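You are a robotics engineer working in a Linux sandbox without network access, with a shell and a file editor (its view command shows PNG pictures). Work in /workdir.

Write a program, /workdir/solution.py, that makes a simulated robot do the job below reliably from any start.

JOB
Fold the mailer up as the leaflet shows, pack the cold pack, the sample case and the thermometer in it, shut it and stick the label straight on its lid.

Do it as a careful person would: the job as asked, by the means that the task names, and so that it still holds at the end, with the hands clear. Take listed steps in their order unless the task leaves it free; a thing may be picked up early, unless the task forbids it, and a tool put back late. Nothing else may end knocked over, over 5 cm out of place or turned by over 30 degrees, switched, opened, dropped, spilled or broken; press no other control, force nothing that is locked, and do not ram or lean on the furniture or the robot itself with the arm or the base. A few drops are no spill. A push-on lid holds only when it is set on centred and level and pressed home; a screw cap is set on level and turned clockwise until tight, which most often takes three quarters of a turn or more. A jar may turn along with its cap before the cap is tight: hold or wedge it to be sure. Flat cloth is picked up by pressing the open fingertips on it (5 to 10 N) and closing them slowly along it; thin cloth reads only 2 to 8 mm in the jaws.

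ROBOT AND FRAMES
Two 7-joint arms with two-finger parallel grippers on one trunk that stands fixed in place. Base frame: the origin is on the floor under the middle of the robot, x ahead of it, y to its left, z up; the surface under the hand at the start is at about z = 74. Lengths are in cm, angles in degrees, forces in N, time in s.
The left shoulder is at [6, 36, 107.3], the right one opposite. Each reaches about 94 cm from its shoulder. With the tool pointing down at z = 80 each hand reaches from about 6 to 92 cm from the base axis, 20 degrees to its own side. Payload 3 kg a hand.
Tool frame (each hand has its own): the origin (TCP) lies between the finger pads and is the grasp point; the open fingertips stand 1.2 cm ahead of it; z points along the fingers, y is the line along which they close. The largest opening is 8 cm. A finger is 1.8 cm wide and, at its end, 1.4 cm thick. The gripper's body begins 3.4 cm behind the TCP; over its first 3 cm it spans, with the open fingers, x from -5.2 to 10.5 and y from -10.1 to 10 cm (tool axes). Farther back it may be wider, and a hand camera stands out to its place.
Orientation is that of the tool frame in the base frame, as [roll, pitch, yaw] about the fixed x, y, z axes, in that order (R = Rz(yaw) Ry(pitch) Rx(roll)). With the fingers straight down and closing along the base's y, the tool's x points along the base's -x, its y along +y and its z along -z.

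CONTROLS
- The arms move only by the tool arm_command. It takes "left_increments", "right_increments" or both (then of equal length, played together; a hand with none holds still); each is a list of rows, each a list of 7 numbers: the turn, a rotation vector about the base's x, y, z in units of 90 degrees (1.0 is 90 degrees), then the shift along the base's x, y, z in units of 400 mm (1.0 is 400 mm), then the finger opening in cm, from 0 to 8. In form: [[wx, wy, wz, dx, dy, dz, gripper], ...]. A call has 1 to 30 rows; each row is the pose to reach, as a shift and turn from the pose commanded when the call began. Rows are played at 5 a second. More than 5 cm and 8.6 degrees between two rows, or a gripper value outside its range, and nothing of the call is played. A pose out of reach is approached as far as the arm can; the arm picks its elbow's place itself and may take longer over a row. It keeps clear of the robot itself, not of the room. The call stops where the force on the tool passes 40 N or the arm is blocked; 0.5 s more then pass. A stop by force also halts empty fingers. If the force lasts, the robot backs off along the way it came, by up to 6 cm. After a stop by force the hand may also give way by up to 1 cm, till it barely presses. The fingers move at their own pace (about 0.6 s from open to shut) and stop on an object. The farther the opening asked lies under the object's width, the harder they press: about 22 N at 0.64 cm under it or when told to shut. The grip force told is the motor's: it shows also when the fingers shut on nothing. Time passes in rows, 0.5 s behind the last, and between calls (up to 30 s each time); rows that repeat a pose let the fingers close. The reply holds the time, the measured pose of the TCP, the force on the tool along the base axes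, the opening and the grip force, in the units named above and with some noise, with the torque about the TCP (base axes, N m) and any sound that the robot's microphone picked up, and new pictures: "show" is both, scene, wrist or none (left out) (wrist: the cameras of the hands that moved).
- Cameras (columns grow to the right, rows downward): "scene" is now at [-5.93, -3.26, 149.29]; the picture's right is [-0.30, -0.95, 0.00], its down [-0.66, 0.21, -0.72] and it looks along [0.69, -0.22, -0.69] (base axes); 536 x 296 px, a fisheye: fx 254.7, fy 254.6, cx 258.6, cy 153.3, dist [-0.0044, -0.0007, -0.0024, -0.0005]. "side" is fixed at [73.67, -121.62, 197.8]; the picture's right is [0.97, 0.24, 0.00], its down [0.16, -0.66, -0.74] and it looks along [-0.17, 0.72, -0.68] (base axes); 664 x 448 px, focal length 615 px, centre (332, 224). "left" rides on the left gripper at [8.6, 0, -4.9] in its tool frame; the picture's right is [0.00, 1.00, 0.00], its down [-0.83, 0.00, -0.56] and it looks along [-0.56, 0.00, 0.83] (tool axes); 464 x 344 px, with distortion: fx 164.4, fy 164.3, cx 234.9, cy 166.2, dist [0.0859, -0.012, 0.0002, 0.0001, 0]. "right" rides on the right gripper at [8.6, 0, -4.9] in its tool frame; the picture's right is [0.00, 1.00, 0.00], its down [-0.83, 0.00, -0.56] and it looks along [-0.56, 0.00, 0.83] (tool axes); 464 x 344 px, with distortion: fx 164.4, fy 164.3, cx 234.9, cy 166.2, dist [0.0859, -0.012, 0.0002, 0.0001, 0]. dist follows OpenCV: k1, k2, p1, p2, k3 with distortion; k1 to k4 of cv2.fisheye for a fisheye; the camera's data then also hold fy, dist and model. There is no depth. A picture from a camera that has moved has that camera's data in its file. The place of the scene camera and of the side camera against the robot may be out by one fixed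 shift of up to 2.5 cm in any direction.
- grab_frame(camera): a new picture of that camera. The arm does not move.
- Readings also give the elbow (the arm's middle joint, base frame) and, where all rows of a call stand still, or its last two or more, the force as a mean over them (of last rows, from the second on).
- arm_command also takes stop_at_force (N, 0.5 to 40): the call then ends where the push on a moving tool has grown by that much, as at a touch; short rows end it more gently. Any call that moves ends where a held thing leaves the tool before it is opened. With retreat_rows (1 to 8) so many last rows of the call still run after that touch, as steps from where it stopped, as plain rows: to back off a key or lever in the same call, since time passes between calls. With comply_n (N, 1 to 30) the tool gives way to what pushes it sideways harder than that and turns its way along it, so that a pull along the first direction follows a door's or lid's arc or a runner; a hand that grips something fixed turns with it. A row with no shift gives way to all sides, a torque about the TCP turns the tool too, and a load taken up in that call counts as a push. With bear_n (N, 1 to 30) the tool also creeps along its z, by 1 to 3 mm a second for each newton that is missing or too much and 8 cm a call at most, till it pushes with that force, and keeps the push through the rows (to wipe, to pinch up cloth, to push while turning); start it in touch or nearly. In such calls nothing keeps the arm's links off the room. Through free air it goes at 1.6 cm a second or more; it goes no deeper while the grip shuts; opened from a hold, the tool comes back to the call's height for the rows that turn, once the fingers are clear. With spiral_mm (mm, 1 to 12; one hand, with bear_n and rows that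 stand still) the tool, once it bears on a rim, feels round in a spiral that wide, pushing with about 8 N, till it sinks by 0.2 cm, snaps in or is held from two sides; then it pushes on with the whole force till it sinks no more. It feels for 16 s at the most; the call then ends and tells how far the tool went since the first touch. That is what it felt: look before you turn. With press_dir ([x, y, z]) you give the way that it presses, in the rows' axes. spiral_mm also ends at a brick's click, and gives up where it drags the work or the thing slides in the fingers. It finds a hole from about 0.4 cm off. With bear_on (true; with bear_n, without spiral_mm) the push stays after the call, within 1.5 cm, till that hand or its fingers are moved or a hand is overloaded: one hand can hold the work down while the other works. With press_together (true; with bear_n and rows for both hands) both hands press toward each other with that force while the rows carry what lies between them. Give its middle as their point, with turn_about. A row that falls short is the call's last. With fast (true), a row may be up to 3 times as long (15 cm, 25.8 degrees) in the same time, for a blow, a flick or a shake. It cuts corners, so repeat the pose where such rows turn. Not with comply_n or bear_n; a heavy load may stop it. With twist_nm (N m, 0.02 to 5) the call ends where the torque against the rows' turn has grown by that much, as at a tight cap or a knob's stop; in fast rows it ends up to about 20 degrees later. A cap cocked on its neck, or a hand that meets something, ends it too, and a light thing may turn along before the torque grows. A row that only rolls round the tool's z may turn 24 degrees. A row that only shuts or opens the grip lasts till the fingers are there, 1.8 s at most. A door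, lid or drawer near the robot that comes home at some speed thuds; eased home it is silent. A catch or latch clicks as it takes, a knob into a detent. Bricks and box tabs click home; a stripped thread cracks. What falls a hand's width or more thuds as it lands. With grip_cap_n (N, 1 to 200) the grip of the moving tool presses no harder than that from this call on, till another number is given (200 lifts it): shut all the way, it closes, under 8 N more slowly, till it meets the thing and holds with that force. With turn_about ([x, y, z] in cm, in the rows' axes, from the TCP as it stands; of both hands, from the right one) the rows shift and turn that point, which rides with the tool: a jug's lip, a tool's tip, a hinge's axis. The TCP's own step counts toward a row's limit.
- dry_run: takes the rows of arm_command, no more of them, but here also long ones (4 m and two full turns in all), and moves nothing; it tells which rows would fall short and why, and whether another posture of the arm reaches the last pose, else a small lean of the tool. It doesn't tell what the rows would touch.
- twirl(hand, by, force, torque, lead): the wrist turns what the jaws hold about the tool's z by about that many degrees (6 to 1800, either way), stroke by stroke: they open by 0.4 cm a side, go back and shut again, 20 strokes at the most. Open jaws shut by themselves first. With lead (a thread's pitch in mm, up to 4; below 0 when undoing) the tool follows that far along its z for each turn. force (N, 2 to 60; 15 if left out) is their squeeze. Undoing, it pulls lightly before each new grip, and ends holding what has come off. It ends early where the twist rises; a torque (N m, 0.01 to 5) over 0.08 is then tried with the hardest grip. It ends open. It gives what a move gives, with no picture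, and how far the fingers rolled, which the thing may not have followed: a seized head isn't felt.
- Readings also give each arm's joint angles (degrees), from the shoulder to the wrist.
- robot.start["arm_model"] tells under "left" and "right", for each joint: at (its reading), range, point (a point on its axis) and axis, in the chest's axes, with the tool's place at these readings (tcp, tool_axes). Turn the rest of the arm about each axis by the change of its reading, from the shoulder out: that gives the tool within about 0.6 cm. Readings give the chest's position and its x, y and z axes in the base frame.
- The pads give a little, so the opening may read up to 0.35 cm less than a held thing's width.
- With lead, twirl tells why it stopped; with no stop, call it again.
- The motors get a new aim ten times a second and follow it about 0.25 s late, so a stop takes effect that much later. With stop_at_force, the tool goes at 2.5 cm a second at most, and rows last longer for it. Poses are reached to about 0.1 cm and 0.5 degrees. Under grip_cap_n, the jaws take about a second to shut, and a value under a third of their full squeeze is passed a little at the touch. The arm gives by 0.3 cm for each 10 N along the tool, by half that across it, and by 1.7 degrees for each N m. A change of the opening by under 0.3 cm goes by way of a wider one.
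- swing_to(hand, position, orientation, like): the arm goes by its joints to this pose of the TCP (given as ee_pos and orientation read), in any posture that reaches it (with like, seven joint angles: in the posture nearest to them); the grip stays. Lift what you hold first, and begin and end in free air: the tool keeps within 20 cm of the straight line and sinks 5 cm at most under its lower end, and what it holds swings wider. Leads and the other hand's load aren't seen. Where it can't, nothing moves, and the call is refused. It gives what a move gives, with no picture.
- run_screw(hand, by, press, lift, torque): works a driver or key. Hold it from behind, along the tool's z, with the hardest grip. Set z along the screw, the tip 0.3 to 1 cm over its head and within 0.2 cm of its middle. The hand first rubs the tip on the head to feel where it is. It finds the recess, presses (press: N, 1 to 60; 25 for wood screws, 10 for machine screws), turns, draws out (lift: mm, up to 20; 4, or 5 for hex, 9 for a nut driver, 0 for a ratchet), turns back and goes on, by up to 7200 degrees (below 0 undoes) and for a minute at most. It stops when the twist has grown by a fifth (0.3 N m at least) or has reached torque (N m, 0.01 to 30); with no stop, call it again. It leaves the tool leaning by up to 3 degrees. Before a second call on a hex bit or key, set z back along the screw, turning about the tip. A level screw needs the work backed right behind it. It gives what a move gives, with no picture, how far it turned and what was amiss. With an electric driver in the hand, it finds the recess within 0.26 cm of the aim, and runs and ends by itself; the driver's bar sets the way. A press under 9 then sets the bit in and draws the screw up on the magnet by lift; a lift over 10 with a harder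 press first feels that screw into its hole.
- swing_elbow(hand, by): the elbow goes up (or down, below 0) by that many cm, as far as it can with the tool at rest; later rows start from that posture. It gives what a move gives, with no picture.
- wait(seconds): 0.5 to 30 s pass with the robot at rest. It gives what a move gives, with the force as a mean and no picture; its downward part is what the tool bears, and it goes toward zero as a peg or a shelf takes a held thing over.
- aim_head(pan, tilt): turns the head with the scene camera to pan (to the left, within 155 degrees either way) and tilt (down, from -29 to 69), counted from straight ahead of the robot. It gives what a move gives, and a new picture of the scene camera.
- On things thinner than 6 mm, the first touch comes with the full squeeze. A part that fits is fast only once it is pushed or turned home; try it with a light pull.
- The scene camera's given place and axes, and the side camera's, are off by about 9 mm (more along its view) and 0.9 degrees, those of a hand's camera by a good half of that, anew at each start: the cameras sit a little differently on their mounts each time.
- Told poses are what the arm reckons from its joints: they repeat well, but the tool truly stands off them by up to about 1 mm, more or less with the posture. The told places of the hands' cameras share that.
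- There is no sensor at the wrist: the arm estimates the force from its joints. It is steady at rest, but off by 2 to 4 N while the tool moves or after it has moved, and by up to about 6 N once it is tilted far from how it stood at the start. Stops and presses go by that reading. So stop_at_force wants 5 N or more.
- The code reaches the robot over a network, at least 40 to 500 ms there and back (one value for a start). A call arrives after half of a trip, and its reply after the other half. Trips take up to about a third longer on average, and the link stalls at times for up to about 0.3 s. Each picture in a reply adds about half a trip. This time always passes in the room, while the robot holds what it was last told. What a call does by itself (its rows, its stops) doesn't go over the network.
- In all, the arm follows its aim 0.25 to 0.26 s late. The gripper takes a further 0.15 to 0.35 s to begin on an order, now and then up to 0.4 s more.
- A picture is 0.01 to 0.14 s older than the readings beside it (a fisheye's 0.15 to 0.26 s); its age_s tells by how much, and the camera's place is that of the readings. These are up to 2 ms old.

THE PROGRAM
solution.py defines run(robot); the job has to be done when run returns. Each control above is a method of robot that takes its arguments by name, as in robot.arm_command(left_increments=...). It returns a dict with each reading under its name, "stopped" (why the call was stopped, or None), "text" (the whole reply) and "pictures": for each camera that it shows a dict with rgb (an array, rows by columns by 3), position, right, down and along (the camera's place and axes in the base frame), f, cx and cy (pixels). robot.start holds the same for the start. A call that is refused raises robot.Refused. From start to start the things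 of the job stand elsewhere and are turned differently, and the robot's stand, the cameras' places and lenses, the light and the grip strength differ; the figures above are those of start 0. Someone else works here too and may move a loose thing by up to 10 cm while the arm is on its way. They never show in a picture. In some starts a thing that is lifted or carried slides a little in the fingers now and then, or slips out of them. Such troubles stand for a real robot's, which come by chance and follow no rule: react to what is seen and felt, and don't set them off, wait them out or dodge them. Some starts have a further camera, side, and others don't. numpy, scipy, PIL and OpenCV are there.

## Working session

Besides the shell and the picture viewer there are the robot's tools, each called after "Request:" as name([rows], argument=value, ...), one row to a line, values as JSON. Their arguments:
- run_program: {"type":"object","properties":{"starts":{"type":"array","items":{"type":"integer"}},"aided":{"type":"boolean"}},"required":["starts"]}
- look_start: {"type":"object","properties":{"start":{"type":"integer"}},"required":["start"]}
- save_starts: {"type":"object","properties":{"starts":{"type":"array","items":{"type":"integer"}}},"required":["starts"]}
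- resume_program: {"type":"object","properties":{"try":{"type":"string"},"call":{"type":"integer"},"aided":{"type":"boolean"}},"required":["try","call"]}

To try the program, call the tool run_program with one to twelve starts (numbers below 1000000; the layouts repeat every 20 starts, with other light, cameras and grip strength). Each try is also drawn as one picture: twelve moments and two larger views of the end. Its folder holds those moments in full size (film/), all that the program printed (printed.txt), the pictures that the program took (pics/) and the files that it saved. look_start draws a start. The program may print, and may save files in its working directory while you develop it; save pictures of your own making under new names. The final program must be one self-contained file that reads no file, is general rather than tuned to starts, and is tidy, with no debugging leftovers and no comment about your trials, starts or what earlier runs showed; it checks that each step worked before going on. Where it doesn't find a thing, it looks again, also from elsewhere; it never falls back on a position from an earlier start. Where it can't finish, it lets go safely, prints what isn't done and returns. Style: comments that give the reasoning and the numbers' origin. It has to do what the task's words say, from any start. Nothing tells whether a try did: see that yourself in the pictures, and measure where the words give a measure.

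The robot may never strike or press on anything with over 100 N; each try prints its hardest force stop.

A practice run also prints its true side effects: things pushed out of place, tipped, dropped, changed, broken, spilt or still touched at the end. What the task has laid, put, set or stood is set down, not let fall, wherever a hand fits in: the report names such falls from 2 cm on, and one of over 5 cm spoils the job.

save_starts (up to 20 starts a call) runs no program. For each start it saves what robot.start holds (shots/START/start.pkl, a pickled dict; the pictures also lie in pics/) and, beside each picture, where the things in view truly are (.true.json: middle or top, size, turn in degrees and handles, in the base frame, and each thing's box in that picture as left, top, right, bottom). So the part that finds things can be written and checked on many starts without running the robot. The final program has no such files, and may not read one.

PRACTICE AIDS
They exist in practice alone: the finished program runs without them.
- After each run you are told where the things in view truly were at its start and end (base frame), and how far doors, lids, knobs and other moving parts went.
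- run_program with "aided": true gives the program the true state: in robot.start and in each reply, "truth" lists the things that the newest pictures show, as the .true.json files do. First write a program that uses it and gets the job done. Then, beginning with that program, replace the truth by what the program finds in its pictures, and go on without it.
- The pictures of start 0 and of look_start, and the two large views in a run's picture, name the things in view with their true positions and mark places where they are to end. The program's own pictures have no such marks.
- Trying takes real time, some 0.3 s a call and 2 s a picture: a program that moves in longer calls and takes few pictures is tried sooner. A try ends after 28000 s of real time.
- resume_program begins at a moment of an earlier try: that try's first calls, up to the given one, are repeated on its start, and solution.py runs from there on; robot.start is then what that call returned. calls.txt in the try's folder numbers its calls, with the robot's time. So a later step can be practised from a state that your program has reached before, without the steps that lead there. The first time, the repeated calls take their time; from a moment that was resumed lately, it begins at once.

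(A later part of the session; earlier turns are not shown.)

```bash
cd /workdir; cat src/p6_fold.py
```

```text
# ------------------------------------------------------------------------------------- folding
# Measured on the card: a crease bent to some angle springs back to 0.58 * (angle - 14), so each
# panel is bent well past where it has to stay. The mailer weighs 2 N and a crease takes about
# 5 N, so one hand always holds the mailer while the other one folds.

FRONT_PEAK = 122   # bent farther, the pinching hand's body would meet the floor


class Folder(Scene):
    """Turns the flat blank into an open box."""

    def __init__(self, rig):
        super().__init__(rig)
        self.holder = None   # the hand that pinches the mailer
        self.held_at = None  # u of that pinch on the front wall

    def watch(self, hand, *unsure):
        """Looks at the mailer from above that hand's side; if that is no good, from elsewhere."""
        s, held = SIGN[hand], self.box
        for azimuth, pitch, distance in ((115, -15, 36), (100, -5, 42), (140, -5, 42)):
            view = self.rig.look_at(hand, self.box.point([0, 2, 4]) - 3 * s * Y, -s * azimuth, pitch, distance)
            if self.see_box(view, *unsure):
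                break
        else:
            raise Failed('the mailer is not clearly in sight')
        if self.holder:   # a pinch places it more exactly than a picture does
            if apart(held, self.box) > 1.2:
                raise Failed('the mailer has slipped in the fingers')
            self.box = held

    def check(self, hand, **least):
        """Makes sure that creases have kept at least these angles."""
        least = {name.replace('_', ' '): angle for name, angle in least.items()}
        self.watch(hand, *least)
        for name, angle in least.items():
            if self.folds[name] < angle:
                raise Failed(f'the {name} panel stands at {self.folds[name]:.0f} degrees only')

    def approach(self, hand, hover):
        """Brings a hand to hover(box); the other camera checks that the mailer is still there."""
        self.watch(OTHER[hand])
        for _ in range(3):
            box = self.box
            self.rig.travel(hand, hover(box))
            self.watch(OTHER[hand])
            if apart(box, self.box) < 1.5:
                return self.box
        raise Failed('the mailer does not lie still')

    def pinch(self, hand, pose, thickness):
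        self.rig.grip(hand, 0)
        self.rig.move(hand, pose, step=0.3)
        if abs(self.rig.opening(hand) - thickness) > 0.15:
            raise Failed(f'the fingers hold {self.rig.opening(hand)} cm, not the wall')
        self.let_go()
        self.holder = hand

    def take_front(self, hand, u):
        """Pinches the front wall, taking over from the other hand if that one holds it."""
        if self.holder == hand:
            if self.held_at == u:
                return
            self.let_go()
        rig = self.rig

        def at(*args):
            return front_pose(self.box, u, *args)
        rig.swing(hand, at(82 if self.folds['back'] > 30 else 95, 0, 16))
        if not self.holder:
            self.approach(hand, lambda box: front_pose(box, u, 80, 8, 10))
        if abs(u) < 5:   # in the wall's middle, this hand is near the one that has watched it
            rig.home(OTHER[hand])
        rest = self.folds['front']
        angle = rest if self.holder else np.clip(rest + 5, 68, 90)
        slant = 2.7 * sind(angle - rest)   # 2.7 cm of the wall lie aslant in the jaws
        astride = Pose(at(rest).tip - slant / 2 * self.box.R[:, 1], at(angle).R, 4 + slant)
        rig.move(hand, astride._replace(tip=astride.tip - 5 * astride.R[:, 2]), astride)
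        rig.grip(hand, max(slant, 1))
        if rest < 58 and self.folds['back'] < 30:
            # A wall that leans so far is caught too high up. It is creased till it rests at about
            # the jaws' own slope, and then they slide down it.
            rig.move(hand, at(angle, 0, 4.2), step=0.3, rest=2)
            rig.move(hand, *[at(a, 0, 4.2) for a in (85, 105, FRONT_PEAK, 105, 85, angle)], turn=4)
            rig.grip(hand, 0.9)
            rig.move(hand, at(angle, 0.9, 3.4), step=0.2)
        self.pinch(hand, at(angle), CARD)
        self.held_at, self.folds['front'] = u, angle

    def let_go(self):
        if self.holder:
            hand, self.holder = self.holder, None
            self.rig.grip(hand, 4)
            self.rig.draw_back(hand, 6)
            self.rig.rise(hand, 16)
            if self.folds['left inner'] < 80 and self.folds['back'] < 80:   # nothing holds that wall up
                self.folds['front'] = 62

    def tilt_front(self, angle):
        self.rig.move(self.holder, front_pose(self.box, self.held_at, angle, 0, 3.5), turn=4)
        self.folds['front'] = angle

    def carry(self, places):
        """Slides the pinched mailer along some places, with the pinched end just off the table."""
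        if not places:
            return
        grasp = self.rig.aim[self.holder]
        tip, R = self.box.local(grasp.tip), self.box.R.T @ grasp.R
        frames = [self.box] + [Frame(*place) for place in places]
        self.rig.home(OTHER[self.holder])
        self.box = frames[-1]
        self.rig.move(self.holder, *[frame.pose(tip + 0.45 * Z, R) for frame in frames], step=0.8, turn=2.5)
        self.rig.move(self.holder, self.box.pose(tip, R), step=0.1)

    def hold_for(self, hand, step, from_middle=7):
        """Has a hand hold the mailer by its front wall where there is room for a step."""
        self.take_front(hand, SIGN[hand] * from_middle)
        places = self.way(self.box.place(), step)
        if places:   # an upright hand has the wider range
            self.tilt_front(max(82, self.folds['front']))
            self.carry(places)
        self.watch(OTHER[hand])

    def drag_blank(self):
        """Draws the flat blank along under a fingertip till there is room before its front wall."""
        for _ in range(6):
            if self.crowding(self.box.place(), ROOM['front wall']) < 1:
                return
            R = axes(180, -90, 15)
            box = self.approach('right', lambda box: Pose(box.point([0, 5, 5]), R, 0))
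            stroke = 2 * (self.roomy(box.place(), ROOM['front wall'], 12) - box.place())   # half is slip
            stroke *= min(1, 8 / (np.linalg.norm(stroke) + 0.01))
            self.rig.press('right', Pose(box.point([0, 5, 1.1]) - stroke / 4, R, 0), 3)
            self.rig.shift('right', stroke, step=0.3)
            self.rig.rise('right', 12)
            self.box = Frame(*box.place() + stroke / 2)
            self.watch('left')
        raise Failed('there is no room before the front wall')

    def lift_front_wall(self):
        """The back of a finger, just clear of the table, pushes on the wall's edge and rubs it up."""
        rig = self.rig
        if self.folds['front'] > 28:
            return self.check('left', front=28)
        self.drag_blank()
        lifter = 'left' if self.box.R[1, 1] < -0.7 else 'right'
        side = 'right' if self.box.R[1, 0] * SIGN[lifter] < 0 else 'left'   # its camera points outward
        s, R = SIGN[side], rot(X, -3) @ mirrored(side, 0)   # the finger's pushing edge is its lowest
        rig.swing(lifter, self.box.pose([8 * s, -13, 16], R))
        box = self.approach(lifter, lambda box: box.pose([2.4 * s, -14, 6], R))

        def finger(v, z):   # as it rises, it leans away from the other hand
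            return box.pose([2.4 * s, v - FINGER, z], rot(Y, s * np.interp(z, [1, 5], [0, 6])) @ R)

        def stroke(first, last, z, push):
            """Rubs the wall up from one angle to another; tells whether the finger met it at all."""
            rig.trim(lifter, finger(-13.2, z))
            free = rig.force(lifter)
            for v in np.arange(-12.5, -10.6, 0.15):
                rig.move(lifter, finger(v, z), step=0.1)
                felt = (free - rig.force(lifter)) @ box.R[:, 1]
                if felt > push:
                    break
            if felt > 3.5:
                # The mailer creeps 1.5 mm under the first push, and the finger has to keep up.
                arc = [finger(v + 6.15 * (cosd(first) - cosd(a)) + np.interp(a, [0, 12], [0, 0.15]) * (first == 0),
                              z + 6.1 * (sind(a) - sind(first))) for a in np.linspace(first, last, 12)]
                rig.move(lifter, *arc[1:], step=0.3)
                rig.move(lifter, *arc[-2:1:-2])
            rig.move(lifter, finger(-13.4, z + 0.5))
            return felt > 3.5
        # The edge is 3 mm high, so the table's height is felt: beside the wall, or else on the floor.
        on_table = finger(-13.2, 0).tip[0] > self.edge + 1
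        if not on_table:
            rig.move(lifter, finger(-3.2, 6))
        rig.move(lifter, finger(-13.2, 0.6) if on_table else finger(-3.2, 0.9))
        ground = rig.touch(lifter, 1.2)
        if ground is None:
            raise Failed('the fingers did not meet the table')
        if not on_table:
            rig.move(lifter, finger(-3.2, 4), finger(-13.2, 4))
        rig.move(lifter, finger(-13.2, ground + 0.3))
        leaning = rot(X, -13) @ mirrored(side, 180, 180, 28)
        rig.swing(OTHER[lifter], box.pose([-12 * s, 3, 16], leaning))
        rig.press(OTHER[lifter], box.pose([-2.6 * s, 1.5, low_corner(leaning) + 0.7], leaning), 20)
        # At first the finger has only the edge's 3 mm to hold on to. A short stroke leaves the
        # wall at 12 degrees, so that the finger reaches under the edge for the long one.
        for _ in range(6):
            stroke(0, 40, ground + 0.02 - CARD * (not on_table), 8.5)
            if stroke(12, 88, 0.65, 6):
                break
        rig.rise(lifter, 10)
        rig.rise(OTHER[lifter], 14)
        self.folds['front'] = 40
        rig.home(OTHER[lifter])
        self.check(OTHER[lifter], front=28)
        rig.home(lifter)

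    def fold_back_wall(self):
        """With the lid held down, the floor is swung up and over by its front wall, and back."""
        rig = self.rig
        askew = facing(self.box.yaw) - WORK_PLACE[2]
        if abs(askew) > 40:   # the hand that the wall faces turns it, as far as its wrist allows
            hand = 'left' if askew < 0 else 'right'
            self.take_front(hand, -2 * SIGN[hand])
            self.tilt_front(85)
            self.carry([p for p in self.way(self.box.place(), 'back wall') if abs(p[2] - WORK_PLACE[2]) > 31])
            self.let_go()
            rig.home(hand)
        self.hold_for('right', 'back wall', 0.5)
        box, leaning = self.box, rot(X, -10) @ axes(180, 180, 25)

        def stand(*angles):
            return [front_pose(box.hinged(HALF_DEPTH, -a, CARD / 2), self.held_at,
                               np.interp(a, [0, 30, 100, 137], [82, 60, -18, -22])) for a in np.linspace(*angles)]
        rig.press('left', box.pose([-6.5, 18.5, low_corner(leaning) + 0.7], leaning), 11)
        rig.move('right', *stand(0, 102, 21))   # past upright, the floor's foot no longer slides away
        rig.move('left', box.pose([-7.5, 19.5, 4], leaning), box.pose([-28, 21, 15], axes(180, 180, 10)))
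        rig.move('right', *stand(102, 138, 8))
        rig.move('right', *stand(138, 0, 26))
        rig.move('left', box.pose([-26, 0, 20], axes(180, 180, 10)))
        self.folds.update(back=60, front=82)
        self.check('left', back=48)
        self.carry(self.way(self.box.place(), 'left flap'))
        for angle in (100, FRONT_PEAK, 100, 75):   # the front wall was bent back on the way: crease it again
            self.tilt_front(angle)

    def fold_ears(self, hand, peaks, upright=False):
        """Bends both ears of one side in; 130 degrees leave them at 68, and 170 at 88."""
        self.tilt_front(90 if upright else 75)
        caught = False
        for wall, peak_angle in zip(('front', 'back'), peaks):
            name, slope = f'{hand} {wall} ear', 88 if upright else min(self.folds[wall], 75)

            def at(*args):
                return ear_pose(self.box, hand, wall, slope, *args)
            if upright:
                way_in = [at(55, 0.5, 6, 9), at(55, 0.5, 4, 4), at(55, 0.5)]
            elif wall == 'back':   # from the side, under the leaning lid
                way_in = [at(0, 1, 7, 11), at(0, 1.3, 5, 5), at(0, 1.3, 2.5, 0.6), at(0, 1.3, 0, 0.4)]
            else:
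                way_in = [at(0, 1, 0, 11), at(0, 1)]
            end = 75 if upright else 60
            push = [at(angle) for angle in np.linspace(55 * upright, peak_angle, 18)]
            way_out = [*map(at, np.linspace(peak_angle - 10, end, 7)), at(end, 0, 3, 2), at(end, 0, 7, 8)]
            self.rig.move(hand, *way_in)
            free = self.rig.force(hand)
            self.rig.move(hand, *push, step=1)
            caught |= np.linalg.norm((self.rig.force(hand) - free)[:2]) > 7   # an ear takes 2 N
            self.rig.move(hand, *way_out)
            self.folds[name] = 0.58 * (peak_angle - 14)
        self.rig.travel(hand, self.box.pose([24 * SIGN[hand], -2, 18], mirrored(hand, -40), 8))
        if caught:
            raise Failed('the hand has caught on the card')
        self.check(hand, **{f'{hand}_{wall}_ear': self.folds[name] - 12 for wall in ('front', 'back')})

    def scoop_flap(self, hand, front):
        """The holder tips the mailer back, a finger gets under the side flap and creases it up."""
        rig, box, holder = self.rig, self.box, self.holder

        def tipped(*angles):
            return [front_pose(box.hinged(HALF_DEPTH, -a), self.held_at, front, 0, 3.6 if a else 3.5) for a in angles]

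        def at(*args, **kwargs):
            return scoop_pose(box, hand, *args, **kwargs)
        self.tilt_front(front)
        rig.move(hand, at(0, 0, 2.6, 14))
        rig.move(holder, *tipped(7, 14, 21))
        rig.move(hand, at(0, 0, 2.6, 6, -3.8), at(0, 0, 1, 3.3, -3.8), at(0, 0, -0.1, 3.3, -3.8), step=1.5)
        rig.together({holder: tipped(14, 7, 0), hand: [at(13, 17, v=-4.2), at(13, 20), at(13, 24)]}, step=0.7)
        rig.move(hand, *[at(*slopes, overlap=2.2) for slopes in
                         ((25, 45), (40, 65), (55, 85), (72, 108), (86, 125))], step=1)
        rig.move(hand, at(60, 90), at(45, 60), at(35, 40), at(35, 40, 3), at(35, 40, 3, 7))
        self.folds.update({f'{hand} outer': 35, f'{hand} top': 5})
        self.check(hand, **{f'{hand}_outer': 24})

    def roll_flap(self, hand, state):
        """Rolls the inner wall over the ears and works it down till its tabs click home."""
        rig, both_tabs = self.rig, self.rig.clicks + 2

        def roll(stages, **pace):
            rig.move(hand, *[roll_pose(self.box, hand, *stage) for stage in stages], **pace)
        stages = ROLL[state]
        roll(stages[:2])
        roll(stages[2:], step=0.6, turn=3)
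        if not self.holder:   # pushed past upright, the end walls would get under the side's top
            rig.shift(OTHER[hand], 0.45 * Z, step=0.15)
        try:
            roll([stage for stage in ROLL_DOWN if stage[1] > stages[-1][1]], step=0.6, turn=3)
            self.seat_tabs(hand, both_tabs)
        finally:
            rig.squeeze(hand, FULL_GRIP, 3)
            if rig.clicks < both_tabs:   # a loose flap wedges itself in the jaws: lead it back out
                self.folds.update({f'{hand} outer': 70, f'{hand} top': 55, f'{hand} inner': 85})
                roll(ROLL_DOWN[:1:-1] + ROLL['sprung'][::-1], step=1, turn=4)
        if rig.clicks < both_tabs:
            raise Failed(f'the tabs of the {hand} wall have not clicked')
        self.locked.update({f'{hand} outer': 90, f'{hand} top': 81, f'{hand} inner': 99, 'back': 86,
                            'front': 86, f'{hand} front ear': 90, f'{hand} back ear': 90})
        self.folds.update(self.locked)
        rig.touch(hand, 3, 28)   # the tabs click as they enter their slots: the hand's body seats them fully
        rig.rise(hand, 12)
        self.watch(hand)

    def flap_state(self, hand):
        """A side flap is just raised or, after a roll that failed, has sprung back or is stuck on the ears."""
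        if self.folds[hand + ' top'] > 30:
            self.watch(hand, hand + ' outer', hand + ' inner', 'back', 'front')
        if self.folds[hand + ' top'] + self.folds[hand + ' inner'] < 58:
            return 'raised'
        return 'sprung' if self.folds[hand + ' outer'] < 72 else 'stuck'

    def seat_tabs(self, hand, clicks):
        """Pinches both walls of a side together and presses on their top, till so many clicks."""
        rig, box, s = self.rig, self.box, SIGN[hand]

        def rock(most, z):   # leaning outward, the jaws lift the tabs over the floor
            for lean in (most / 2, most, most / 2, 0):
                if rig.clicks < clicks:
                    rig.move(hand, box.pose([(10.45 - rig.opening(hand) / 2) * s, 0, z + 0.1],
                                            mirrored(hand, -90, 0, lean)), turn=1, rest=1)

        def lower(height, grip=0, step=0.1):
            if rig.clicks < clicks:
                with suppress(Failed):   # a knock is no reason to let the wall spring open
                    rig.move(hand, box.pose([9.97 * s, 0, height], axes(-90), grip), step=step)
        z = box.local(rig.pose(hand).tip)[2]
        rig.move(hand, box.pose([9.3 * s, 0, z], axes(-90), 2.3), rest=3)
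        if not self.holder:   # the ears are caught now
            rig.draw_back(OTHER[hand], 12)
        rig.move(hand, box.pose([9.5 * s, 0, z], axes(-90)), rest=3)
        rock(8, z)
        for lean, squeeze in ((8, 6), (12, 4), (12, 9), (15, 6), (15, 4)):
            if rig.clicks >= clicks:
                return
            rig.squeeze(hand, FULL_GRIP, 1.3)
            lower(2.35, 1.3, 0.2)   # the hand's body meets the wall's top at 2.2
            for _ in range(2):
                if rig.grip(hand, 0) > 0.935:   # with the tabs over their slots, it reads 0.9
                    rock(lean, 2.35)
            lower(1.9)
            rig.squeeze(hand, squeeze)   # squeezed much harder, the inner wall can't slide down the ears
            for height in (1.6, 1.35, 1.1, 0.85):
                if rig.force(hand)[2] < 27:
                    lower(height)
            lower(2.35, 0, 0.3)

    def fold_left_ears(self):
        self.hold_for('right', 'left flap')
        self.fold_ears('left', (170, 170))

    def raise_left_flap(self):
        self.hold_for('right', 'left flap')
        self.scoop_flap('left', 80)

    def stand_walls_up(self):
        """The left flap only goes over the ears with both walls upright: the right hand keeps them so."""
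        self.hold_for('left', 'right ears')
        self.fold_ears('right', (139, 130))   # part of the way in, where it can push on both corners
        self.hold_for('left', 'left roll')
        self.tilt_front(90)
        rig, box, slope = self.rig, self.box, self.folds['back']
        rig.move('right', *[both_ears_pose(box, 'right', slope, up) for up in (9, 0.8)], rest=2)
        rig.move('right', *[both_ears_pose(box, 'right', a, -0.1) for a in (slope, 70, 78, 84, 89)], step=0.25)
        rig.move('right', both_ears_pose(box, 'right', 90, -0.5), step=0.1)
        self.folds['back'] = 90
        self.let_go()
        self.check('left', back=80, front=78, left_outer=28)

    def fold_right_ears(self):
        self.hold_for('left', 'right flap')
        self.fold_ears('right', (171, 171), upright=True)

    def raise_right_flap(self):
        self.hold_for('left', 'right flap')
        self.scoop_flap('right', 90)

    def lock_side(self, hand):
        if hand + ' inner' in self.locked:
            return
        state = self.flap_state(hand)
        if hand == 'right':
            self.hold_for('left', 'right flap')
            self.tilt_front(88)
        elif state != 'stuck':
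            self.stand_walls_up()
        self.roll_flap(hand, state)

    def set_box_straight(self):
        self.hold_for('left', 'box')
        self.let_go()
```

```bash
cd /workdir; cat src/p7_pack.py src/p8_run.py
```

```text
# ------------------------------------------------------------------ packing, shutting, labelling

# Per item: the fingertips' height over its foot when it is gripped; in the box its u, the hand's
# lean (which lifts the hand's body over the nearer side wall) and the fingertips' height.
STOWAGE = {'cold pack': (0.45, 4.6, 11, 1.9), 'sample case': (0.45, -4.6, -11, 1.9),
           'thermometer': (0.55, 0, 0, 2.55)}
HAND_RADIUS = 11.5


class Packer(Folder):
    """Packs the box and shuts it."""

    def __init__(self, rig):
        super().__init__(rig)
        self.picked_at = None   # where the left hand took up the item that it carries
        self.inside = None      # what the box looked like inside before that item

    def easiest(self, poses, stroke=0):
        """The easiest of some poses for the left hand, and its strain; nearness to the wall adds to it."""
        def strain(pose):
            gap = self.wall - (pose.tip + np.concatenate(hand_shape(0)) @ pose.R.T)[:, 1].max()
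            way = self.gate(pose, 16), raised(pose, 6), pose, pose._replace(tip=pose.tip + stroke)
            return HARD * max(0, 1.5 - gap) + self.rig.posture('left', *way)[1]
        return min(((pose, strain(pose)) for pose in poses), key=lambda option: option[1])

    def grasps(self, name):
        return [self.items[name].pose(STOWAGE[name][0] * Z, axes(camera), ITEMS[name][0] + 2.2)
                for camera in (90, -90)]

    def free_spot(self, name, room):
        """The nearest spot for an item that the left hand can reach and get its fingers round."""
        room = np.minimum(self.room_for(name), room)
        reach = np.linalg.norm((GRID - self.rig.arms['left'].shoulder)[..., :2], axis=-1)
        usable = (self.table_top(7) & (GRID_Y < self.wall - HAND_RADIUS - 1) & (GRID_Y > 18)
                  & (reach > 35) & (reach < 68))
        cost = (10 * np.maximum(0, np.hypot(*ITEMS[name][:2]) / 2 + 2 - room)
                + np.linalg.norm(GRID - self.items[name].origin, axis=-1))
        return GRID[usable][cost[usable].argmin()]

    def gate(self, pose, height):
        """The nearest pose at a height where the left hand can turn, off the wall and its shoulder."""
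        return pose._replace(tip=BASE.point([max(pose.tip[0], 43), min(pose.tip[1], self.wall - 17), height]))

    def reach_item(self, name, pose, stroke=0):
        """Brings the left hand over an item and looks again; tells whether it still lies there."""
        rig, item, hover = self.rig, self.items[name], raised(pose, 6)

        def come_over():
            if rig.distance({'left': hover}) > 12:
                self.leave_table(16)
                rig.swing('left', self.gate(hover, 16), hover, pose, pose._replace(tip=pose.tip + stroke))
            rig.move('left', hover._replace(grip=8), rest=2)
        come_over()
        if not self.spot_item(name, rig.look('left'), distance_to(GRID, item, footprint(name)) < 5):
            self.leave_table(16)
            self.find_item(name)
            if apart(item, self.items[name], 180) < 3:   # it was only hard to see from close by
                come_over()
        return apart(item, self.items[name], 180) < 3

    def leave_table(self, height):
        if self.rig.aim['left'].tip[2] < TABLE_Z + height:
            self.rig.rise('left', 4)
            self.rig.move('left', self.gate(self.rig.aim['left'], height), step=2.5)

    def draw_out(self, name):
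        """The hand can't stand upright over this item: draws it out under its leaning fingertips."""
        item, (_, length, height) = self.items[name], ITEMS[name]
        mailer = FLAT if self.folds['right outer'] < 45 else [rect(-19, 19, -7, 8)]   # with room for a hand
        spot = self.free_spot(name, distance_to(GRID, self.box, mailer))
        leading_end = np.clip(item.local(spot)[1], 2 - length / 2, length / 2 - 2)
        contact = item.point([0, leading_end, height + 0.4])
        leans = axes(90, -70, 30), axes(-110, -70, 30), axes(-90, -55, 30), axes(0, 0, 30)
        poses = [Pose(contact + R @ (np.sign(R[2].round(2)) * [HALF_WIDTH, FINGER, 0]), R, 0) for R in leans]
        pose, _ = self.easiest(poses, spot - item.origin)
        if self.reach_item(name, pose, spot - item.origin):
            self.rig.press('left', pose._replace(tip=pose.tip + self.items[name].origin - item.origin), 4)
            self.rig.shift('left', spot - self.items[name].origin, step=0.3)
            self.rig.rise('left', 7)
            self.items[name] = Frame(*spot[:2], item.yaw)

    def pick(self, name):
        for _ in range(6):
            pose, strain = self.easiest(self.grasps(name))
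            if strain > HARD / 4:
                self.draw_out(name)
            elif self.reach_item(name, pose):
                pose, strain = self.easiest([min(self.grasps(name), key=lambda p: self.rig.distance({'left': p}))])
                if strain < HARD:
                    self.rig.move('left', raised(pose, 3), pose, step=1.5)
                    self.rig.grip('left', 0)
                    self.picked_at = pose
                    return self.feel_item(name)
        raise Failed(f'the hand does not get at the {name}')

    def feel_item(self, name):
        if abs(self.rig.opening('left') - ITEMS[name][0]) > 0.5:
            raise Failed(f'the {name} is not in the fingers')

    def release(self, by):
        self.picked_at = None
        self.rig.grip('left', self.rig.opening('left') + by)

    def put_back(self):
        """Sets a carried item down where it came from."""
        rig, pose = self.rig, self.picked_at
        if pose and rig.opening('left') > 1:
            above = Pose(pose.tip + 3 * Z, pose.R, 0)
            if rig.distance({'left': above}) > 6:
                self.leave_table(12)
                rig.swing('left', self.gate(above, 12), above)
            rig.move('left', above)
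            rig.touch('left', 3)
            self.release(1.5)
        self.picked_at = None

    def clearance(self):
        """How far each point of the grid is from where the mailer is, or is going to be folded."""
        place, room = self.box.place(), distance_to(GRID, self.box, [rect(-5, 5, -16, 0)])
        for step in ('back wall', 'left flap', 'right ears', 'left roll'):
            for place in [place] + self.way(place, step):
                room = np.minimum(room, distance_to(GRID, Frame(*place), FLAT if step == 'back wall' else FLAPS))
        return room

    def make_way(self):
        """Sets aside the items that lie where the blank is going to be turned and folded."""
        room = self.clearance()
        for name in sorted(self.items, key=lambda name: -self.items[name].origin[1]):
            if room[distance_to(GRID, self.items[name], footprint(name)) < 0.5].min() < 1:
                self.pick(name)
                item, spot = self.items[name], self.free_spot(name, room)
                for by in (3 * Z, spot - item.origin, -2 * Z):   # just over the other items
                    self.rig.shift('left', by, step=1.5)
                self.feel_item(name)
                self.rig.touch('left', 0.95)
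                self.release(1.6)
                self.items[name] = Frame(*spot[:2], item.yaw)
                self.leave_table(12)
        self.rig.home('left')

    def look_inside(self):
        """The tints at each square centimetre inside the box, always seen from the same place."""
        view = self.rig.look_at('left', self.box.point([0, 0, 2]), self.box.yaw - 90, 22, 34)
        spots = np.dstack(np.meshgrid(np.arange(-8.5, 9), np.arange(-5., 6), 2))
        return sample(view.tints(), view.project(self.box.point(spots)))

    def in_box(self, name):
        """Whether the inside has changed over much of an item's area; glare spoils its own colour."""
        now = self.look_inside()
        changed = np.linalg.norm((now - self.inside) * [1, 1, 0.4], axis=-1) > 0.25
        if changed.sum() < 0.5 * np.prod(ITEMS[name][:2]):
            return False
        self.inside = now
        return True

    def pack(self, name):
        rig, (_, u, lean, z) = self.rig, STOWAGE[name]
        self.watch('right')
        if self.inside is None:
            self.inside = self.look_inside()
        if name in self.items or not self.in_box(name):   # one that slipped may have landed inside
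            self.find_item(name)
            self.pick(name)
            del self.items[name]
            R = axes(-90, 180, lean)
            self.leave_table(12)
            for spot in ([-28, -4, 12], [u, -1, 10]):   # it turns at the first, clear of the lid's wing
                self.feel_item(name)
                box = self.approach('left', lambda box: box.pose(spot, R))
            self.feel_item(name)
            rig.move('left', box.pose([u, 0.4, 9], R), box.pose([u, 0.4, z + 2.4], R), step=1.5)
            rig.touch('left', 2.4, 8)
            self.release(0.55)
            rig.draw_back('left', 9)
            rig.move('left', box.pose([-8, -6, 22], axes(-90), 8))
            if not self.in_box(name):
                raise Failed(f'the {name} is not in the box')

    def take_side(self, hand):
        if self.holder != hand:
            self.let_go()
            self.watch(hand)
            box = self.approach(hand, lambda box: side_pose(box, hand, 4, 7))
            self.rig.move(hand, side_pose(box, hand, 4, 4), side_pose(box, hand, 3))
            self.pinch(hand, side_pose(box, hand), 3 * CARD)
        self.carry(self.way(self.box.place(), 'box'))
        self.watch(OTHER[hand])

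    def fold_wing(self, hand):
        """Pushes a wing round and pinches it nearly flat on the lid; it then stays square."""
        self.take_side(OTHER[hand])
        rig, box = self.rig, self.box
        aside = raised(wing_pose(box, hand, 0, -4, 3), 6)
        rig.swing(hand, aside._replace(tip=aside.tip - 7 * box.R[:, 1]))
        rig.move(hand, aside, wing_pose(box, hand, 0, 1.2, 3), wing_pose(box, hand, 0, 1.2))
        rig.move(hand, *[wing_pose(box, hand, a) for a in (15, 30, 50, 70, 90, 110, 130, 155)], step=0.6)
        rig.move(hand, lid_edge_pose(box, hand, 6.3, -0.45, 1.05), rest=3)
        rig.move(hand, *[wing_pose(box, hand, a) for a in (155, 130, 110, 91)],
                 wing_pose(box, hand, 90, 0, 2), step=0.6)
        rig.move(hand, aside._replace(tip=aside.tip - 7 * box.R[:, 1]))
        self.folds[hand + ' wing'] = 90
        self.check(hand, **{hand + '_wing': 75})

    def fold_tuck(self):
        """Creases the tuck far enough for a finger to get behind it."""
        self.take_side('left')
        rig, box = self.rig, self.box
        rig.move('right', tuck_pinch_pose(box, 90, 0, 6, 9), tuck_pinch_pose(box, 90, 0, 6))
        if abs(rig.grip('right', 0) - CARD) > 0.2:
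            raise Failed('the fingers have missed the tuck')
        rig.move('right', *[tuck_pinch_pose(box, *angles) for angles in
                            ((92, 15), (98, 35), (105, 55), (112, 72), (95, 35))], turn=4)
        rig.grip('right', 3)
        rig.draw_back('right', 6)
        self.folds['tuck'] = 32
        self.check('right', tuck=22)

    def shut_lid(self):
        """One finger on the tuck brings the lid down and steers the tuck in behind the front wall."""
        rig = self.rig
        if self.folds['lid'] < 15:
            self.take_side('right')
            self.let_go()
        self.watch('left')
        box = self.approach('left', lambda box: box.pose([0, 9, 28], axes(180)))
        if self.crowding(box.place(), [rect(-11, 11, 0, 16)]) > 1.5:
            raise Failed('there is no room for a hand behind the box')

        def steer(*stages):   # a lid that is partly down already is taken from where it is
            rig.move('left', *[tuck_push_pose(box, min(lid, 95 - self.folds['lid']), max(tuck, self.folds['tuck']), *gap)
                               for lid, tuck, *gap in stages], step=0.6, turn=4)

        def backstop(u, v, z):   # the right hand keeps the box from sliding away under that push
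            return box.pose([u, 7.55 + v, 5.3 + z], axes(90, 90, 28), 8)
        steer((95, 33, 1), (95, 38), (93, 52), (90, 68), (87, 86), (82, 97), (72, 106), (56, 110))
        rig.swing('right', backstop(26, 2, 14))
        rig.move('right', backstop(0, 2.5, 3), backstop(0, 1.5, 0))
        rig.move('right', backstop(0, 0, 0), step=0.5)
        steer((46, 112), (36, 112), (27, 112), (22, 109), (19, 105))
        # The tuck is in. The fingers go down before the wall, so that the hand's body shuts the lid.
        rig.move('left', *[box.pose([0, -10.2, z], rot(X, 5) @ axes(180, 180, lean))
                           for z, lean in ((6.5, 20), (2.6, 0))], step=0.4, turn=3)
        rig.touch('left', 1.8, 12)
        rig.rise('left', 16)
        rig.move('right', backstop(0, 2.5, 3), backstop(26, 2, 14))
        self.folds.update(lid=90, tuck=89)
        self.locked.update(back=90)
        self.check('left', lid=84, tuck=75)


# The label is held 1.5 cm from its free end, sloping down from the fingers: the least slope at
# which the hand's body clears the table.
PINCH, SLOPE = -3.25, 42


class Labeller(Packer):
    """Takes the label from its feeder to the lid."""

    def __init__(self, rig):
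        super().__init__(rig)
        self.hold = None   # of the label in the right hand: its shift (u, v), and the hand's turn on it

    def label_pose(self, frame, v, z, grip=0):
        """The pose that brings the label's pinched spot to (v, z) over a frame, in line with it."""
        *shift, turn = self.hold
        return frame.pose([0, v, z] - rot(X, -SLOPE) @ [*shift, 0],
                          rot(X, 90 - SLOPE) @ axes(180 * (turn > 0), 0, turn), grip)

    def label_place(self):
        """As in the leaflet: upright on the lid, a little right of its middle."""
        return Frame(*self.box.point(1.5 * X)[:2], self.box.yaw, TABLE_Z + LID_TOP)

    def peel_label(self):
        rig = self.rig
        rig.home('left')

        def astride(back, grip, up=0):
            return self.label_pose(self.label, -2.35 - back * cosd(SLOPE), back * sind(SLOPE) + up, grip)

        def way_in():
            above = astride(3.5, 5, 5)
            return above._replace(tip=above.tip - 8 * above.R[:, 2]), above, astride(3.5, 5), astride(1.2, 5)

        def strain(turn):   # the fingers come from the left corner: the arm can't get straight before the feeder
            self.hold = (0, 0, turn)
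            return abs(turn) + rig.posture('right', *way_in(), astride(0, 0, 8))[1]
        self.see_label()
        self.hold = (0, 0, min((-45, -54, -62, -70), key=strain))
        rig.swing('right', *way_in())
        rig.move('right', *way_in(), step=1)
        rig.move('right', astride(1.2, 2.5, 0.2), rest=3)
        rig.move('right', astride(1.2, 0, 0.6), rest=3)
        rig.move('right', *[self.label_pose(self.label, *spot) for spot in
                            ((-3.25, 1.8), (-2.95, 2.8), (-2.45, 4.8), (-2.25, 7.8))], step=0.3)
        rig.draw_back('right', 8)

    def holds_label(self):
        return self.hold is not None and self.rig.opening('right') < 0.15

    def inspect(self, hover):
        """The left camera, from behind, measures the box's place and how the label sits in the hand."""
        for azimuth, pitch, distance in ((15, 0, 36), (25, -10, 38), (5, 10, 38)):
            view = self.rig.look_at('left', hover.point(-3 * Z), azimuth, pitch, distance)
            held = hover.hinged(PINCH, -SLOPE)

            def draw(values):
                u, v, turn, droop = values
                corners = (block_shape(LABEL)[0] - PINCH * Y) @ (rot(X, -droop) @ rot(Z, turn)).T
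                return [view.pixels([corners + [u, v + PINCH, 0]], held)]
            guesses = itertools.product((-1, 0, 1), (0, 1), range(-40, 41, 10), (0, 10))
            guess = max(guesses, key=lambda values: view.votes['paper'][
                fill(view.votes['paper'].shape, [draw(values)[0][0] / 2]) > 0].sum())
            off, share = fit_outline([view], 'paper', draw, guess, np.array([1, 0.5, 10, 5]), (5, 4, 3))
            if self.see_box(view) and share > 0.6:
                return off[:3]
        raise Failed('the label is not in sight in the fingers')

    def stick_label(self):
        """The far end lands first, and the label bends as the fingers come down."""
        rig, place = self.rig, self.label_place()
        rig.travel('right', self.label_pose(place, -0.8, 9))
        rig.move('right', *[self.label_pose(place, *spot) for spot in
                            ((-0.8, 6.3), (-1.95, 5), (-2.75, 3.6), (-3.1, 2.5), (-3.15, 1.8))], step=0.3)
        # The glue clings to the lower finger too, so the other hand pins the far end down first.
        pin = place.pose([0, 3.1, 1.2], axes(90, 90, 35), 1.5)
        rig.travel('left', raised(pin, 6))
        rig.press('left', pin, 5)
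        rig.move('right', self.label_pose(place, -2.75, 2.25, 1.2), rest=3)
        rig.move('right', self.label_pose(place, -8, 2.25, 1.2), step=0.25)
        self.hold = None
        rig.draw_back('right', 6)
        rig.draw_back('left', 16)

    def lay_label(self):
        if not self.holds_label():
            self.watch('left')
            self.peel_label()
        for _ in range(3):
            place = self.label_place()
            hover = Frame(*place.point(2.25 * Y)[:2], place.yaw, place.origin[2] + 10)
            self.rig.travel('right', self.label_pose(hover, PINCH, 0))
            u, v, turn = self.inspect(hover)
            self.hold = np.add(self.hold, (u, v, -turn))
            if apart(place, self.label_place()) < 1 and abs(turn) < 5:
                break
        self.stick_label()

    def press_label(self):
        rig = self.rig
        for hand in HANDS:
            rig.rise(hand, 16)
            rig.home(hand)
        label = self.see_stuck_label()
        rig.travel('left', label.pose([0, 3.8, 6], axes(-90), 2))
        for v in (3.8, 1.9, 0, -1.9, -3.8):   # a fingertip's width at a time, toward the loose end
            rig.move('left', label.pose([0, v, 2.5], axes(-90), 2), label.pose([0, v, 0.6], axes(-90), 2))
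            rig.touch('left', 1.5, 6)
            rig.rise('left', 9)
        self.see_stuck_label()

    def see_stuck_label(self):
        self.rig.rise('left', 18)
        self.check('left', lid=82)
        place = self.label_place()
        for turn, pitch in ((-90, 25), (-135, 10)):
            view = self.rig.look_at('left', place.origin, place.yaw + turn, pitch, 26)
            label, share = fit_block(view, 'paper', LABEL, place, 2)
            if share > 0.6 and abs(wrap(label.yaw - place.yaw, 180)) < 8 and apart(label, place, 180) < 4:
                return Frame(*label.origin[:2], place.yaw, place.origin[2])
        raise Failed('the label does not lie straight on the lid')

    def back_off(self):
        """Takes both hands off whatever they touch and parks them, as far as that can be done."""
        rig = self.rig
        with suppress(Failed, rig.robot.Refused):
            self.put_back()
        for hand in sorted(HANDS, key=lambda hand: (hand == self.holder, -rig.pose(hand).tip[2])):
            with suppress(Failed, rig.robot.Refused):
                rig.sync(hand)
                if hand == self.holder:
                    self.let_go()
                elif rig.aim[hand].tip[2] < TABLE_Z + 22:
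                    if rig.opening(hand) > 0.15:
                        rig.grip(hand, min(8, rig.opening(hand) + 3))
                    rig.draw_back(hand, 7)
                rig.rise(hand, 22)
                rig.home(hand)


def run(robot):
    job = Labeller(Rig(robot))
    todo = steps(job)
    while todo:
        name, step, *args = todo[0]
        for _ in range(TRIES):
            try:
                step(*args)
                break
            except (Failed, robot.Refused) as why:
                print(f'Could not {name}: {why}.')
                job.back_off()
        else:
            if job.holds_label():   # it only comes off the finger by being stuck down
                with suppress(Failed, robot.Refused):
                    job.stick_label()
                job.back_off()
            print('Not done: ' + ', '.join(name for name, *_ in todo) + '.')
            return
        del todo[0]


def steps(job):
    return [('find the things', job.survey),
            ('make room for the blank', job.make_way),
            ('fold the front wall', job.lift_front_wall),
            ('fold the back wall', job.fold_back_wall),
            ('fold the left ears', job.fold_left_ears),
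            ('raise the left flap', job.raise_left_flap),
            ('lock the left side', job.lock_side, 'left'),
            ('fold the right ears', job.fold_right_ears),
            ('raise the right flap', job.raise_right_flap),
            ('lock the right side', job.lock_side, 'right'),
            ('set the box straight', job.set_box_straight),
            *[(f'pack the {name}', job.pack, name) for name in ITEMS],
            ('fold the right wing', job.fold_wing, 'right'),
            ('fold the tuck', job.fold_tuck),
            ('fold the left wing', job.fold_wing, 'left'),
            ('shut the lid', job.shut_lid),
            ('lay the label on', job.lay_label),
            ('press the label on', job.press_label),
            ('take the hands away', job.back_off)]
```

```bash
cd /workdir; cat dev/mk.py dev/b.sh dev/ed.py dev/off.py dev/sum.sh dev/lg.sh; cat src/dbg.py; ls runs | tail -14
```

```text
#!/usr/bin/env python3
"""mk.py [last_step] [state file]: dev build"""
import os,sys,glob,base64,re
last=int(sys.argv[1]) if len(sys.argv)>1 else 99; res=None; first=0
if len(sys.argv)>2:
    f=sorted(glob.glob(sys.argv[2]))[0]; res=base64.b64encode(open(f,'rb').read()).decode(); first,call=map(int,re.search(r'state(\d+)_(\d+)',f).groups()); print('resume',f,'call',call)
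src=''.join(open(f).read() for f in sorted(glob.glob('/workdir/src/p[0-9]*.py'))+['/workdir/src/am.py','/workdir/src/dbg.py']+['/workdir/src/x.py']*bool(os.environ.get('X')))
open('/workdir/solution.py','w').write(src+f'TRIES={os.environ.get("T",1)}; FIRST={first}; LAST_STEP={last}; RESUME={res!r}\n')
compile(src,'s','exec')
#!/bin/bash
cd /workdir/src; cat "$@" > ../solution.py
"""ed.rep(file, old, new) / ed.cut(file, start, end, new) with checks"""
import glob
def path(n): return glob.glob(f'/workdir/src/{n}*.py')[0]
def rep(n,a,b):
    s=open(path(n)).read(); assert s.count(a)==1,(n,s.count(a),a[:60]); open(path(n),'w').write(s.replace(a,b))
def cut(n,a,z,b):
    s=open(path(n)).read(); assert s.count(a)==1,(n,s.count(a),a[:60]); i=s.index(a); j=s.index(z,i+1) if z else len(s); open(path(n),'w').write(s[:i]+b+s[j:])
"""offline helpers"""
import sys,pickle,glob,os,time; os.environ['OMP_NUM_THREADS']=os.environ['OPENBLAS_NUM_THREADS']='1'
SRC=''.join(open(f).read() for f in sorted(glob.glob('/workdir/src/p[0-9]*.py'))); open('/tmp/all.py','w').write(SRC); exec(compile(SRC,'/tmp/all.py','exec'))
exec(open('/workdir/src/am.py').read())
def fm(a,n=1): return ','.join(f'{x:.{n}f}' for x in np.ravel(a))
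class Dummy: pass
def load(path,mount=None,cast=None):
    r=pickle.load(open(path,'rb')); d=Dummy(); r.setdefault('arm_model',AM); d.start=r; g=Rig(d)
    g.mount=mount or r.get('mount',g.mount); g.cast=cast or r.get('cast',g.cast)
    v=View(r['pictures'][r['hand']],r['hand'],g); v.T={t['name']:t for t in r['truth']}; v.rig=g; v.r=r
    return v
def tf(v,n='mailer',z=74): t=v.T[n]; return Frame(*t['centre'][:2],t['yaw'],z)
def show(v,parts=(),k=1,mat=None):
    im=np.clip(v.rgb*(125/v.rgb.mean()),0,255).astype('u1')[:,:,::-1] if mat is None else np.dstack([v.rating[m]*255 for m in mat]).astype('u1')
    im=cv2.resize((im*(.5+.5*v.clear[...,None])).astype('u1'),None,fx=k,fy=k,interpolation=cv2.INTER_CUBIC)
    for p in parts: cv2.polylines(im,[cv2.convexHull((((p+.5)*k-.5)*8).astype('i4'))],True,(0,255,255),1,cv2.LINE_AA,3)
    return im
def mont(ims,c,path='/workdir/pics/m.png'):
    ims=list(ims); ims+=[ims[0]*0]*(-len(ims)%c); cv2.imwrite(path,np.vstack([np.hstack(ims[i:i+c]) for i in range(0,len(ims),c)]))
def job(v):
    d=dict(v.r['state']); j=Labeller(v.rig)
    for k in('count','mount','cast','aim'): d.pop(k)
    j.items={n:Frame(*p) for n,p in d.pop('items').items()}
    for k in('box','label'): d[k]=d[k] and Frame(*d[k])
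    vars(j).update(d); return j
def K(run,k): return load(glob.glob(f'/workdir/runs/{run}/k{k:03d}.pkl')[0])

def moves(p):
    f=open(glob.glob(f'/workdir/runs/{p}/moves.pkl')[0],'rb'); out=[]
    while True:
        try: out.append(pickle.load(f))
        except EOFError: return out
#!/bin/bash
# failures of the newest call, briefly
cd /workdir; n=${R:-$(ls runs | tail -1 | cut -d_ -f1)}; for d in runs/${n}_*; do echo "## $d: $(grep '^==' $d/log.txt | tail -1)"; grep -vE '^  k|^  table|^==|click, click|^PRINT Could|^  fit|^  inspect' $d/log.txt | sed -E 's/ (move|together|travel|f|call|_answer):[0-9]+//g; s/\(the readings are from after the stop\)//; s/; the commanded pose is now the measured one//' | cut -c1-${W:-190} | head -${H:-10}; done; date +%T
#!/bin/bash
# lg.sh [grep -v pattern]: logs of the newest call
cd /workdir; n=$(ls runs | tail -1 | cut -d_ -f1); for d in runs/${n}_*; do echo "## $d"; grep -vE "${1:-^$}" $d/log.txt | cut -c1-${W:-210}; done; date +%T


# ---- development only ----
import pickle, traceback, builtins, time, base64
def log(*a):
    with open('log.txt','a') as f: f.write(' '.join(map(str,a))+'\n')
def print(*a): log('PRINT',*a)
def fm(a,n=1): return ','.join(f'{x:.{n}f}' for x in np.ravel(a))
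TRUTH={}; NEW={}; COUNT=[0,0]; JOB=[]
def short(n): return ''.join(w[0] for w in n.split()).upper()
def tname(n):
    w=n.split()[-1]
    return 'mailer '+{'front':'front wall','back':'back wall','tuck':'tuck flap'}.get(n, n.replace('outer','outer wall').replace('inner','inner wall').replace('top','wall top').replace('wing','lid wing'))
class Spy:
    def __init__(s,r):
        s.r=r; s.start=dict(r.start); s.Refused=r.Refused; s.note(r.start)
        s.start.setdefault('arm_model',AM)
    def note(s,r):
        if r.get('truth'):
            NEW.clear(); NEW.update({t['name']:t for t in r['truth']}); TRUTH.update(NEW)
    def __getattr__(s,n):
        def f(**k):
            COUNT[1]+=1
            r=getattr(s.r,n)(**k); s.note(r)
            if n!='grab_frame':
                with open('moves.pkl','ab') as f: pickle.dump((n,k,{a:b for a,b in r.items() if a not in('pictures','truth')}),f)
                extra=[l for l in r['text'].split('\n') if not l.startswith(('clock','left_','right_','chest','head pan','left joints allow','right joints allow','stops so far','hardest press')) and 'as was asked' not in l]
                fr=[f for f in traceback.extract_stack() if f.name in vars(Packer) or f.name in vars(Labeller) or f.name in vars(Folder) or f.name in vars(Scene)]
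                at=' '.join(f'{f.name}:{f.lineno}' for f in fr[-2:])
                if extra: log('   TEXT',COUNT[1],at,' | '.join(extra)[:170])
                if r['left_elbow'][1]>41.5: log('   ELBOW',COUNT[1],at,fm(r['left_elbow'],0))
                F=[np.linalg.norm(r[h+'_contact_force']) for h in HANDS]
                with open('trace.txt','a') as f: f.write(f"{COUNT[1]} {at} "+' '.join(f"{h[0]}:{fm(r[h+'_ee_pos'],2)} f{fm(r[h+'_contact_force'],0)} o{r[h+'_opening']} q{fm(np.array(r[h+'_joint angles'])[2:],0)}" for h in HANDS)+'\n')
            return r
        return f
_init=Rig.__init__
Rig.__init__=lambda s,r:_init(s,Spy(r))
def state(j): return {**{k:(v.place().tolist()+[v.origin[2]] if isinstance(v,Frame) else v) for k,v in vars(j).items() if k not in('rig','items','picked_at')},'items':{n:f.place() for n,f in j.items.items()},'mount':j.rig.mount,'cast':j.rig.cast,'aim':{h:tuple(p) for h,p in j.rig.aim.items()},'count':list(COUNT)}
_sinit=Folder.__init__
def sinit(s,rig):
    _sinit(s,rig); JOB.append(s)
    if RESUME:
        d=pickle.loads(base64.b64decode(RESUME)); COUNT[:]=d.pop('count')
        rig.mount,rig.cast=d.pop('mount'),d.pop('cast'); rig.aim={h:Pose(*p) for h,p in d.pop('aim').items()}
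        s.items={n:Frame(*p) for n,p in d.pop('items').items()}; s.box=Frame(*d.pop('box')); s.label=Frame(*d.pop('label')); vars(s).update(d)
Folder.__init__=sinit
_look=Rig.look
def look(s,hand):
    NEW.clear(); v=_look(s,hand); COUNT[0]+=1
    r=dict(s.reading); r.update(truth=list(NEW.values()),mount=s.mount,cast=s.cast,hand=hand,state=state(JOB[0]),pictures={hand:r['pictures'][hand]})
    pickle.dump(r,open(f'k{COUNT[0]:03d}.pkl','wb'))
    return v
Rig.look=look
def err(F,n,period=360):
    if n not in NEW: return fm(F.place())
    t=NEW[n]; return fm(F.place(),0)+' err '+fm([*(F.origin[:2]-t['centre'][:2]),wrap(F.yaw-t['yaw'],period)])
_fit=Scene.fit_box; SH=[0]
def fit(s,*a):
    r=_fit(s,*a); SH[0]=max(SH[0],r[1]); return r
Scene.fit_box=fit
_see=Scene.see_box; LAST={}
def see(s,view,*unsure):
    SH[0]=0; ok=_see(s,view,*unsure); out=[]
    for n,a in s.folds.items():
        t=NEW.get(tname(n),{}).get('now')
        if n in unsure or (t is not None and (abs(t-LAST.get(n,0))>4)): out.append(f'{short(n)}={a:.0f}'+('' if t is None else f'/{t:.0f}')); LAST[n]=t or 0
    log(f'  k{COUNT[0]}{view.hand[0]} {SH[0]:.2f}',err(s.box,'mailer'),*out); return ok
Scene.see_box=see
_fb=fit_block
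def fit_block(view,m,*a):
    F,sh=_fb(view,m,*a); log(f'  k{COUNT[0]} {m} {sh:.2f}',err(F,'label' if m=='paper' else [n for n in ITEMS if ITEMS[n]==a[0]][0],180)); return F,sh
_ins=Labeller.inspect
def ins(s,h):
    r=_ins(s,h); log('  inspect',fm(r),NEW.get('label',{}).get('centre'),NEW.get('label',{}).get('yaw'),'hold',fm(s.hold)); return r
Labeller.inspect=ins
_fo=fit_outline
def fit_outline(v,m,*a):
    r=_fo(v,m,*a)
    if len(r[0])==4: log('  fit',fm(r[0]),round(r[1],2))
    return r
_steps=steps
def steps(job):
    def wrapped(i,name,step):
        def f(*a):
            log(f'== {i} {name} call {COUNT[1]} t={job.rig.reading["clock"]:.0f}')
            if i: pickle.dump(state(job),open(f'state{i}_{COUNT[1]}.pkl','wb'))
            try: step(*a)
            except Exception as e:
                log('FAIL',repr(e)[:200],*[f'{f.name}:{f.lineno}' for f in traceback.extract_tb(e.__traceback__)[1:]])
                for c in ('side','scene','left','right'):
                    try: cv2.imwrite(f'fail{COUNT[1]}_{c}.png',job.rig.robot.grab_frame(camera=c)['pictures'][c]['rgb'][:,:,::-1])
                    except Exception: pass
                log('  truth',*[f"{short(n)[1:]}={t['now']:.0f}" for n,t in sorted(TRUTH.items()) if abs(t.get('now',0))>2],TRUTH.get('mailer',{}).get('centre'),TRUTH.get('mailer',{}).get('yaw'))
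                raise
            if not i: log('  table',job.edge,job.leaflet,job.wall,job.leaflet_end,'label',fm(job.label.place()),'mount',fm(job.rig.mount['left']),fm(job.rig.mount['right']))
        return f
    return [(n,wrapped(i,n,s),*a) for i,(n,s,*a) in enumerate(_steps(job))][FIRST:LAST_STEP+1]
def peek(tag,cams=('side','scene'),pat=''):
    r=JOB[0].rig.robot; seen={}
    for c in cams:
        try: cv2.imwrite(f'peek{COUNT[1]}_{c}.png',r.grab_frame(camera=c)['pictures'][c]['rgb'][:,:,::-1]); seen.update(NEW)
        except Exception: pass
    log('  peek',COUNT[1],tag,*[f"{short(n)[1:]}={t['now']:.1f}" for n,t in sorted(seen.items()) if abs(t.get('now',0))>2 and pat in n],seen.get('mailer',{}).get('centre'))
084_start57
085_start52
086_start60
086_start61
086_start62
086_start63
086_start65
086_start67
086_start68
086_start71
086_start72
086_start73
086_start74
086_start75
```

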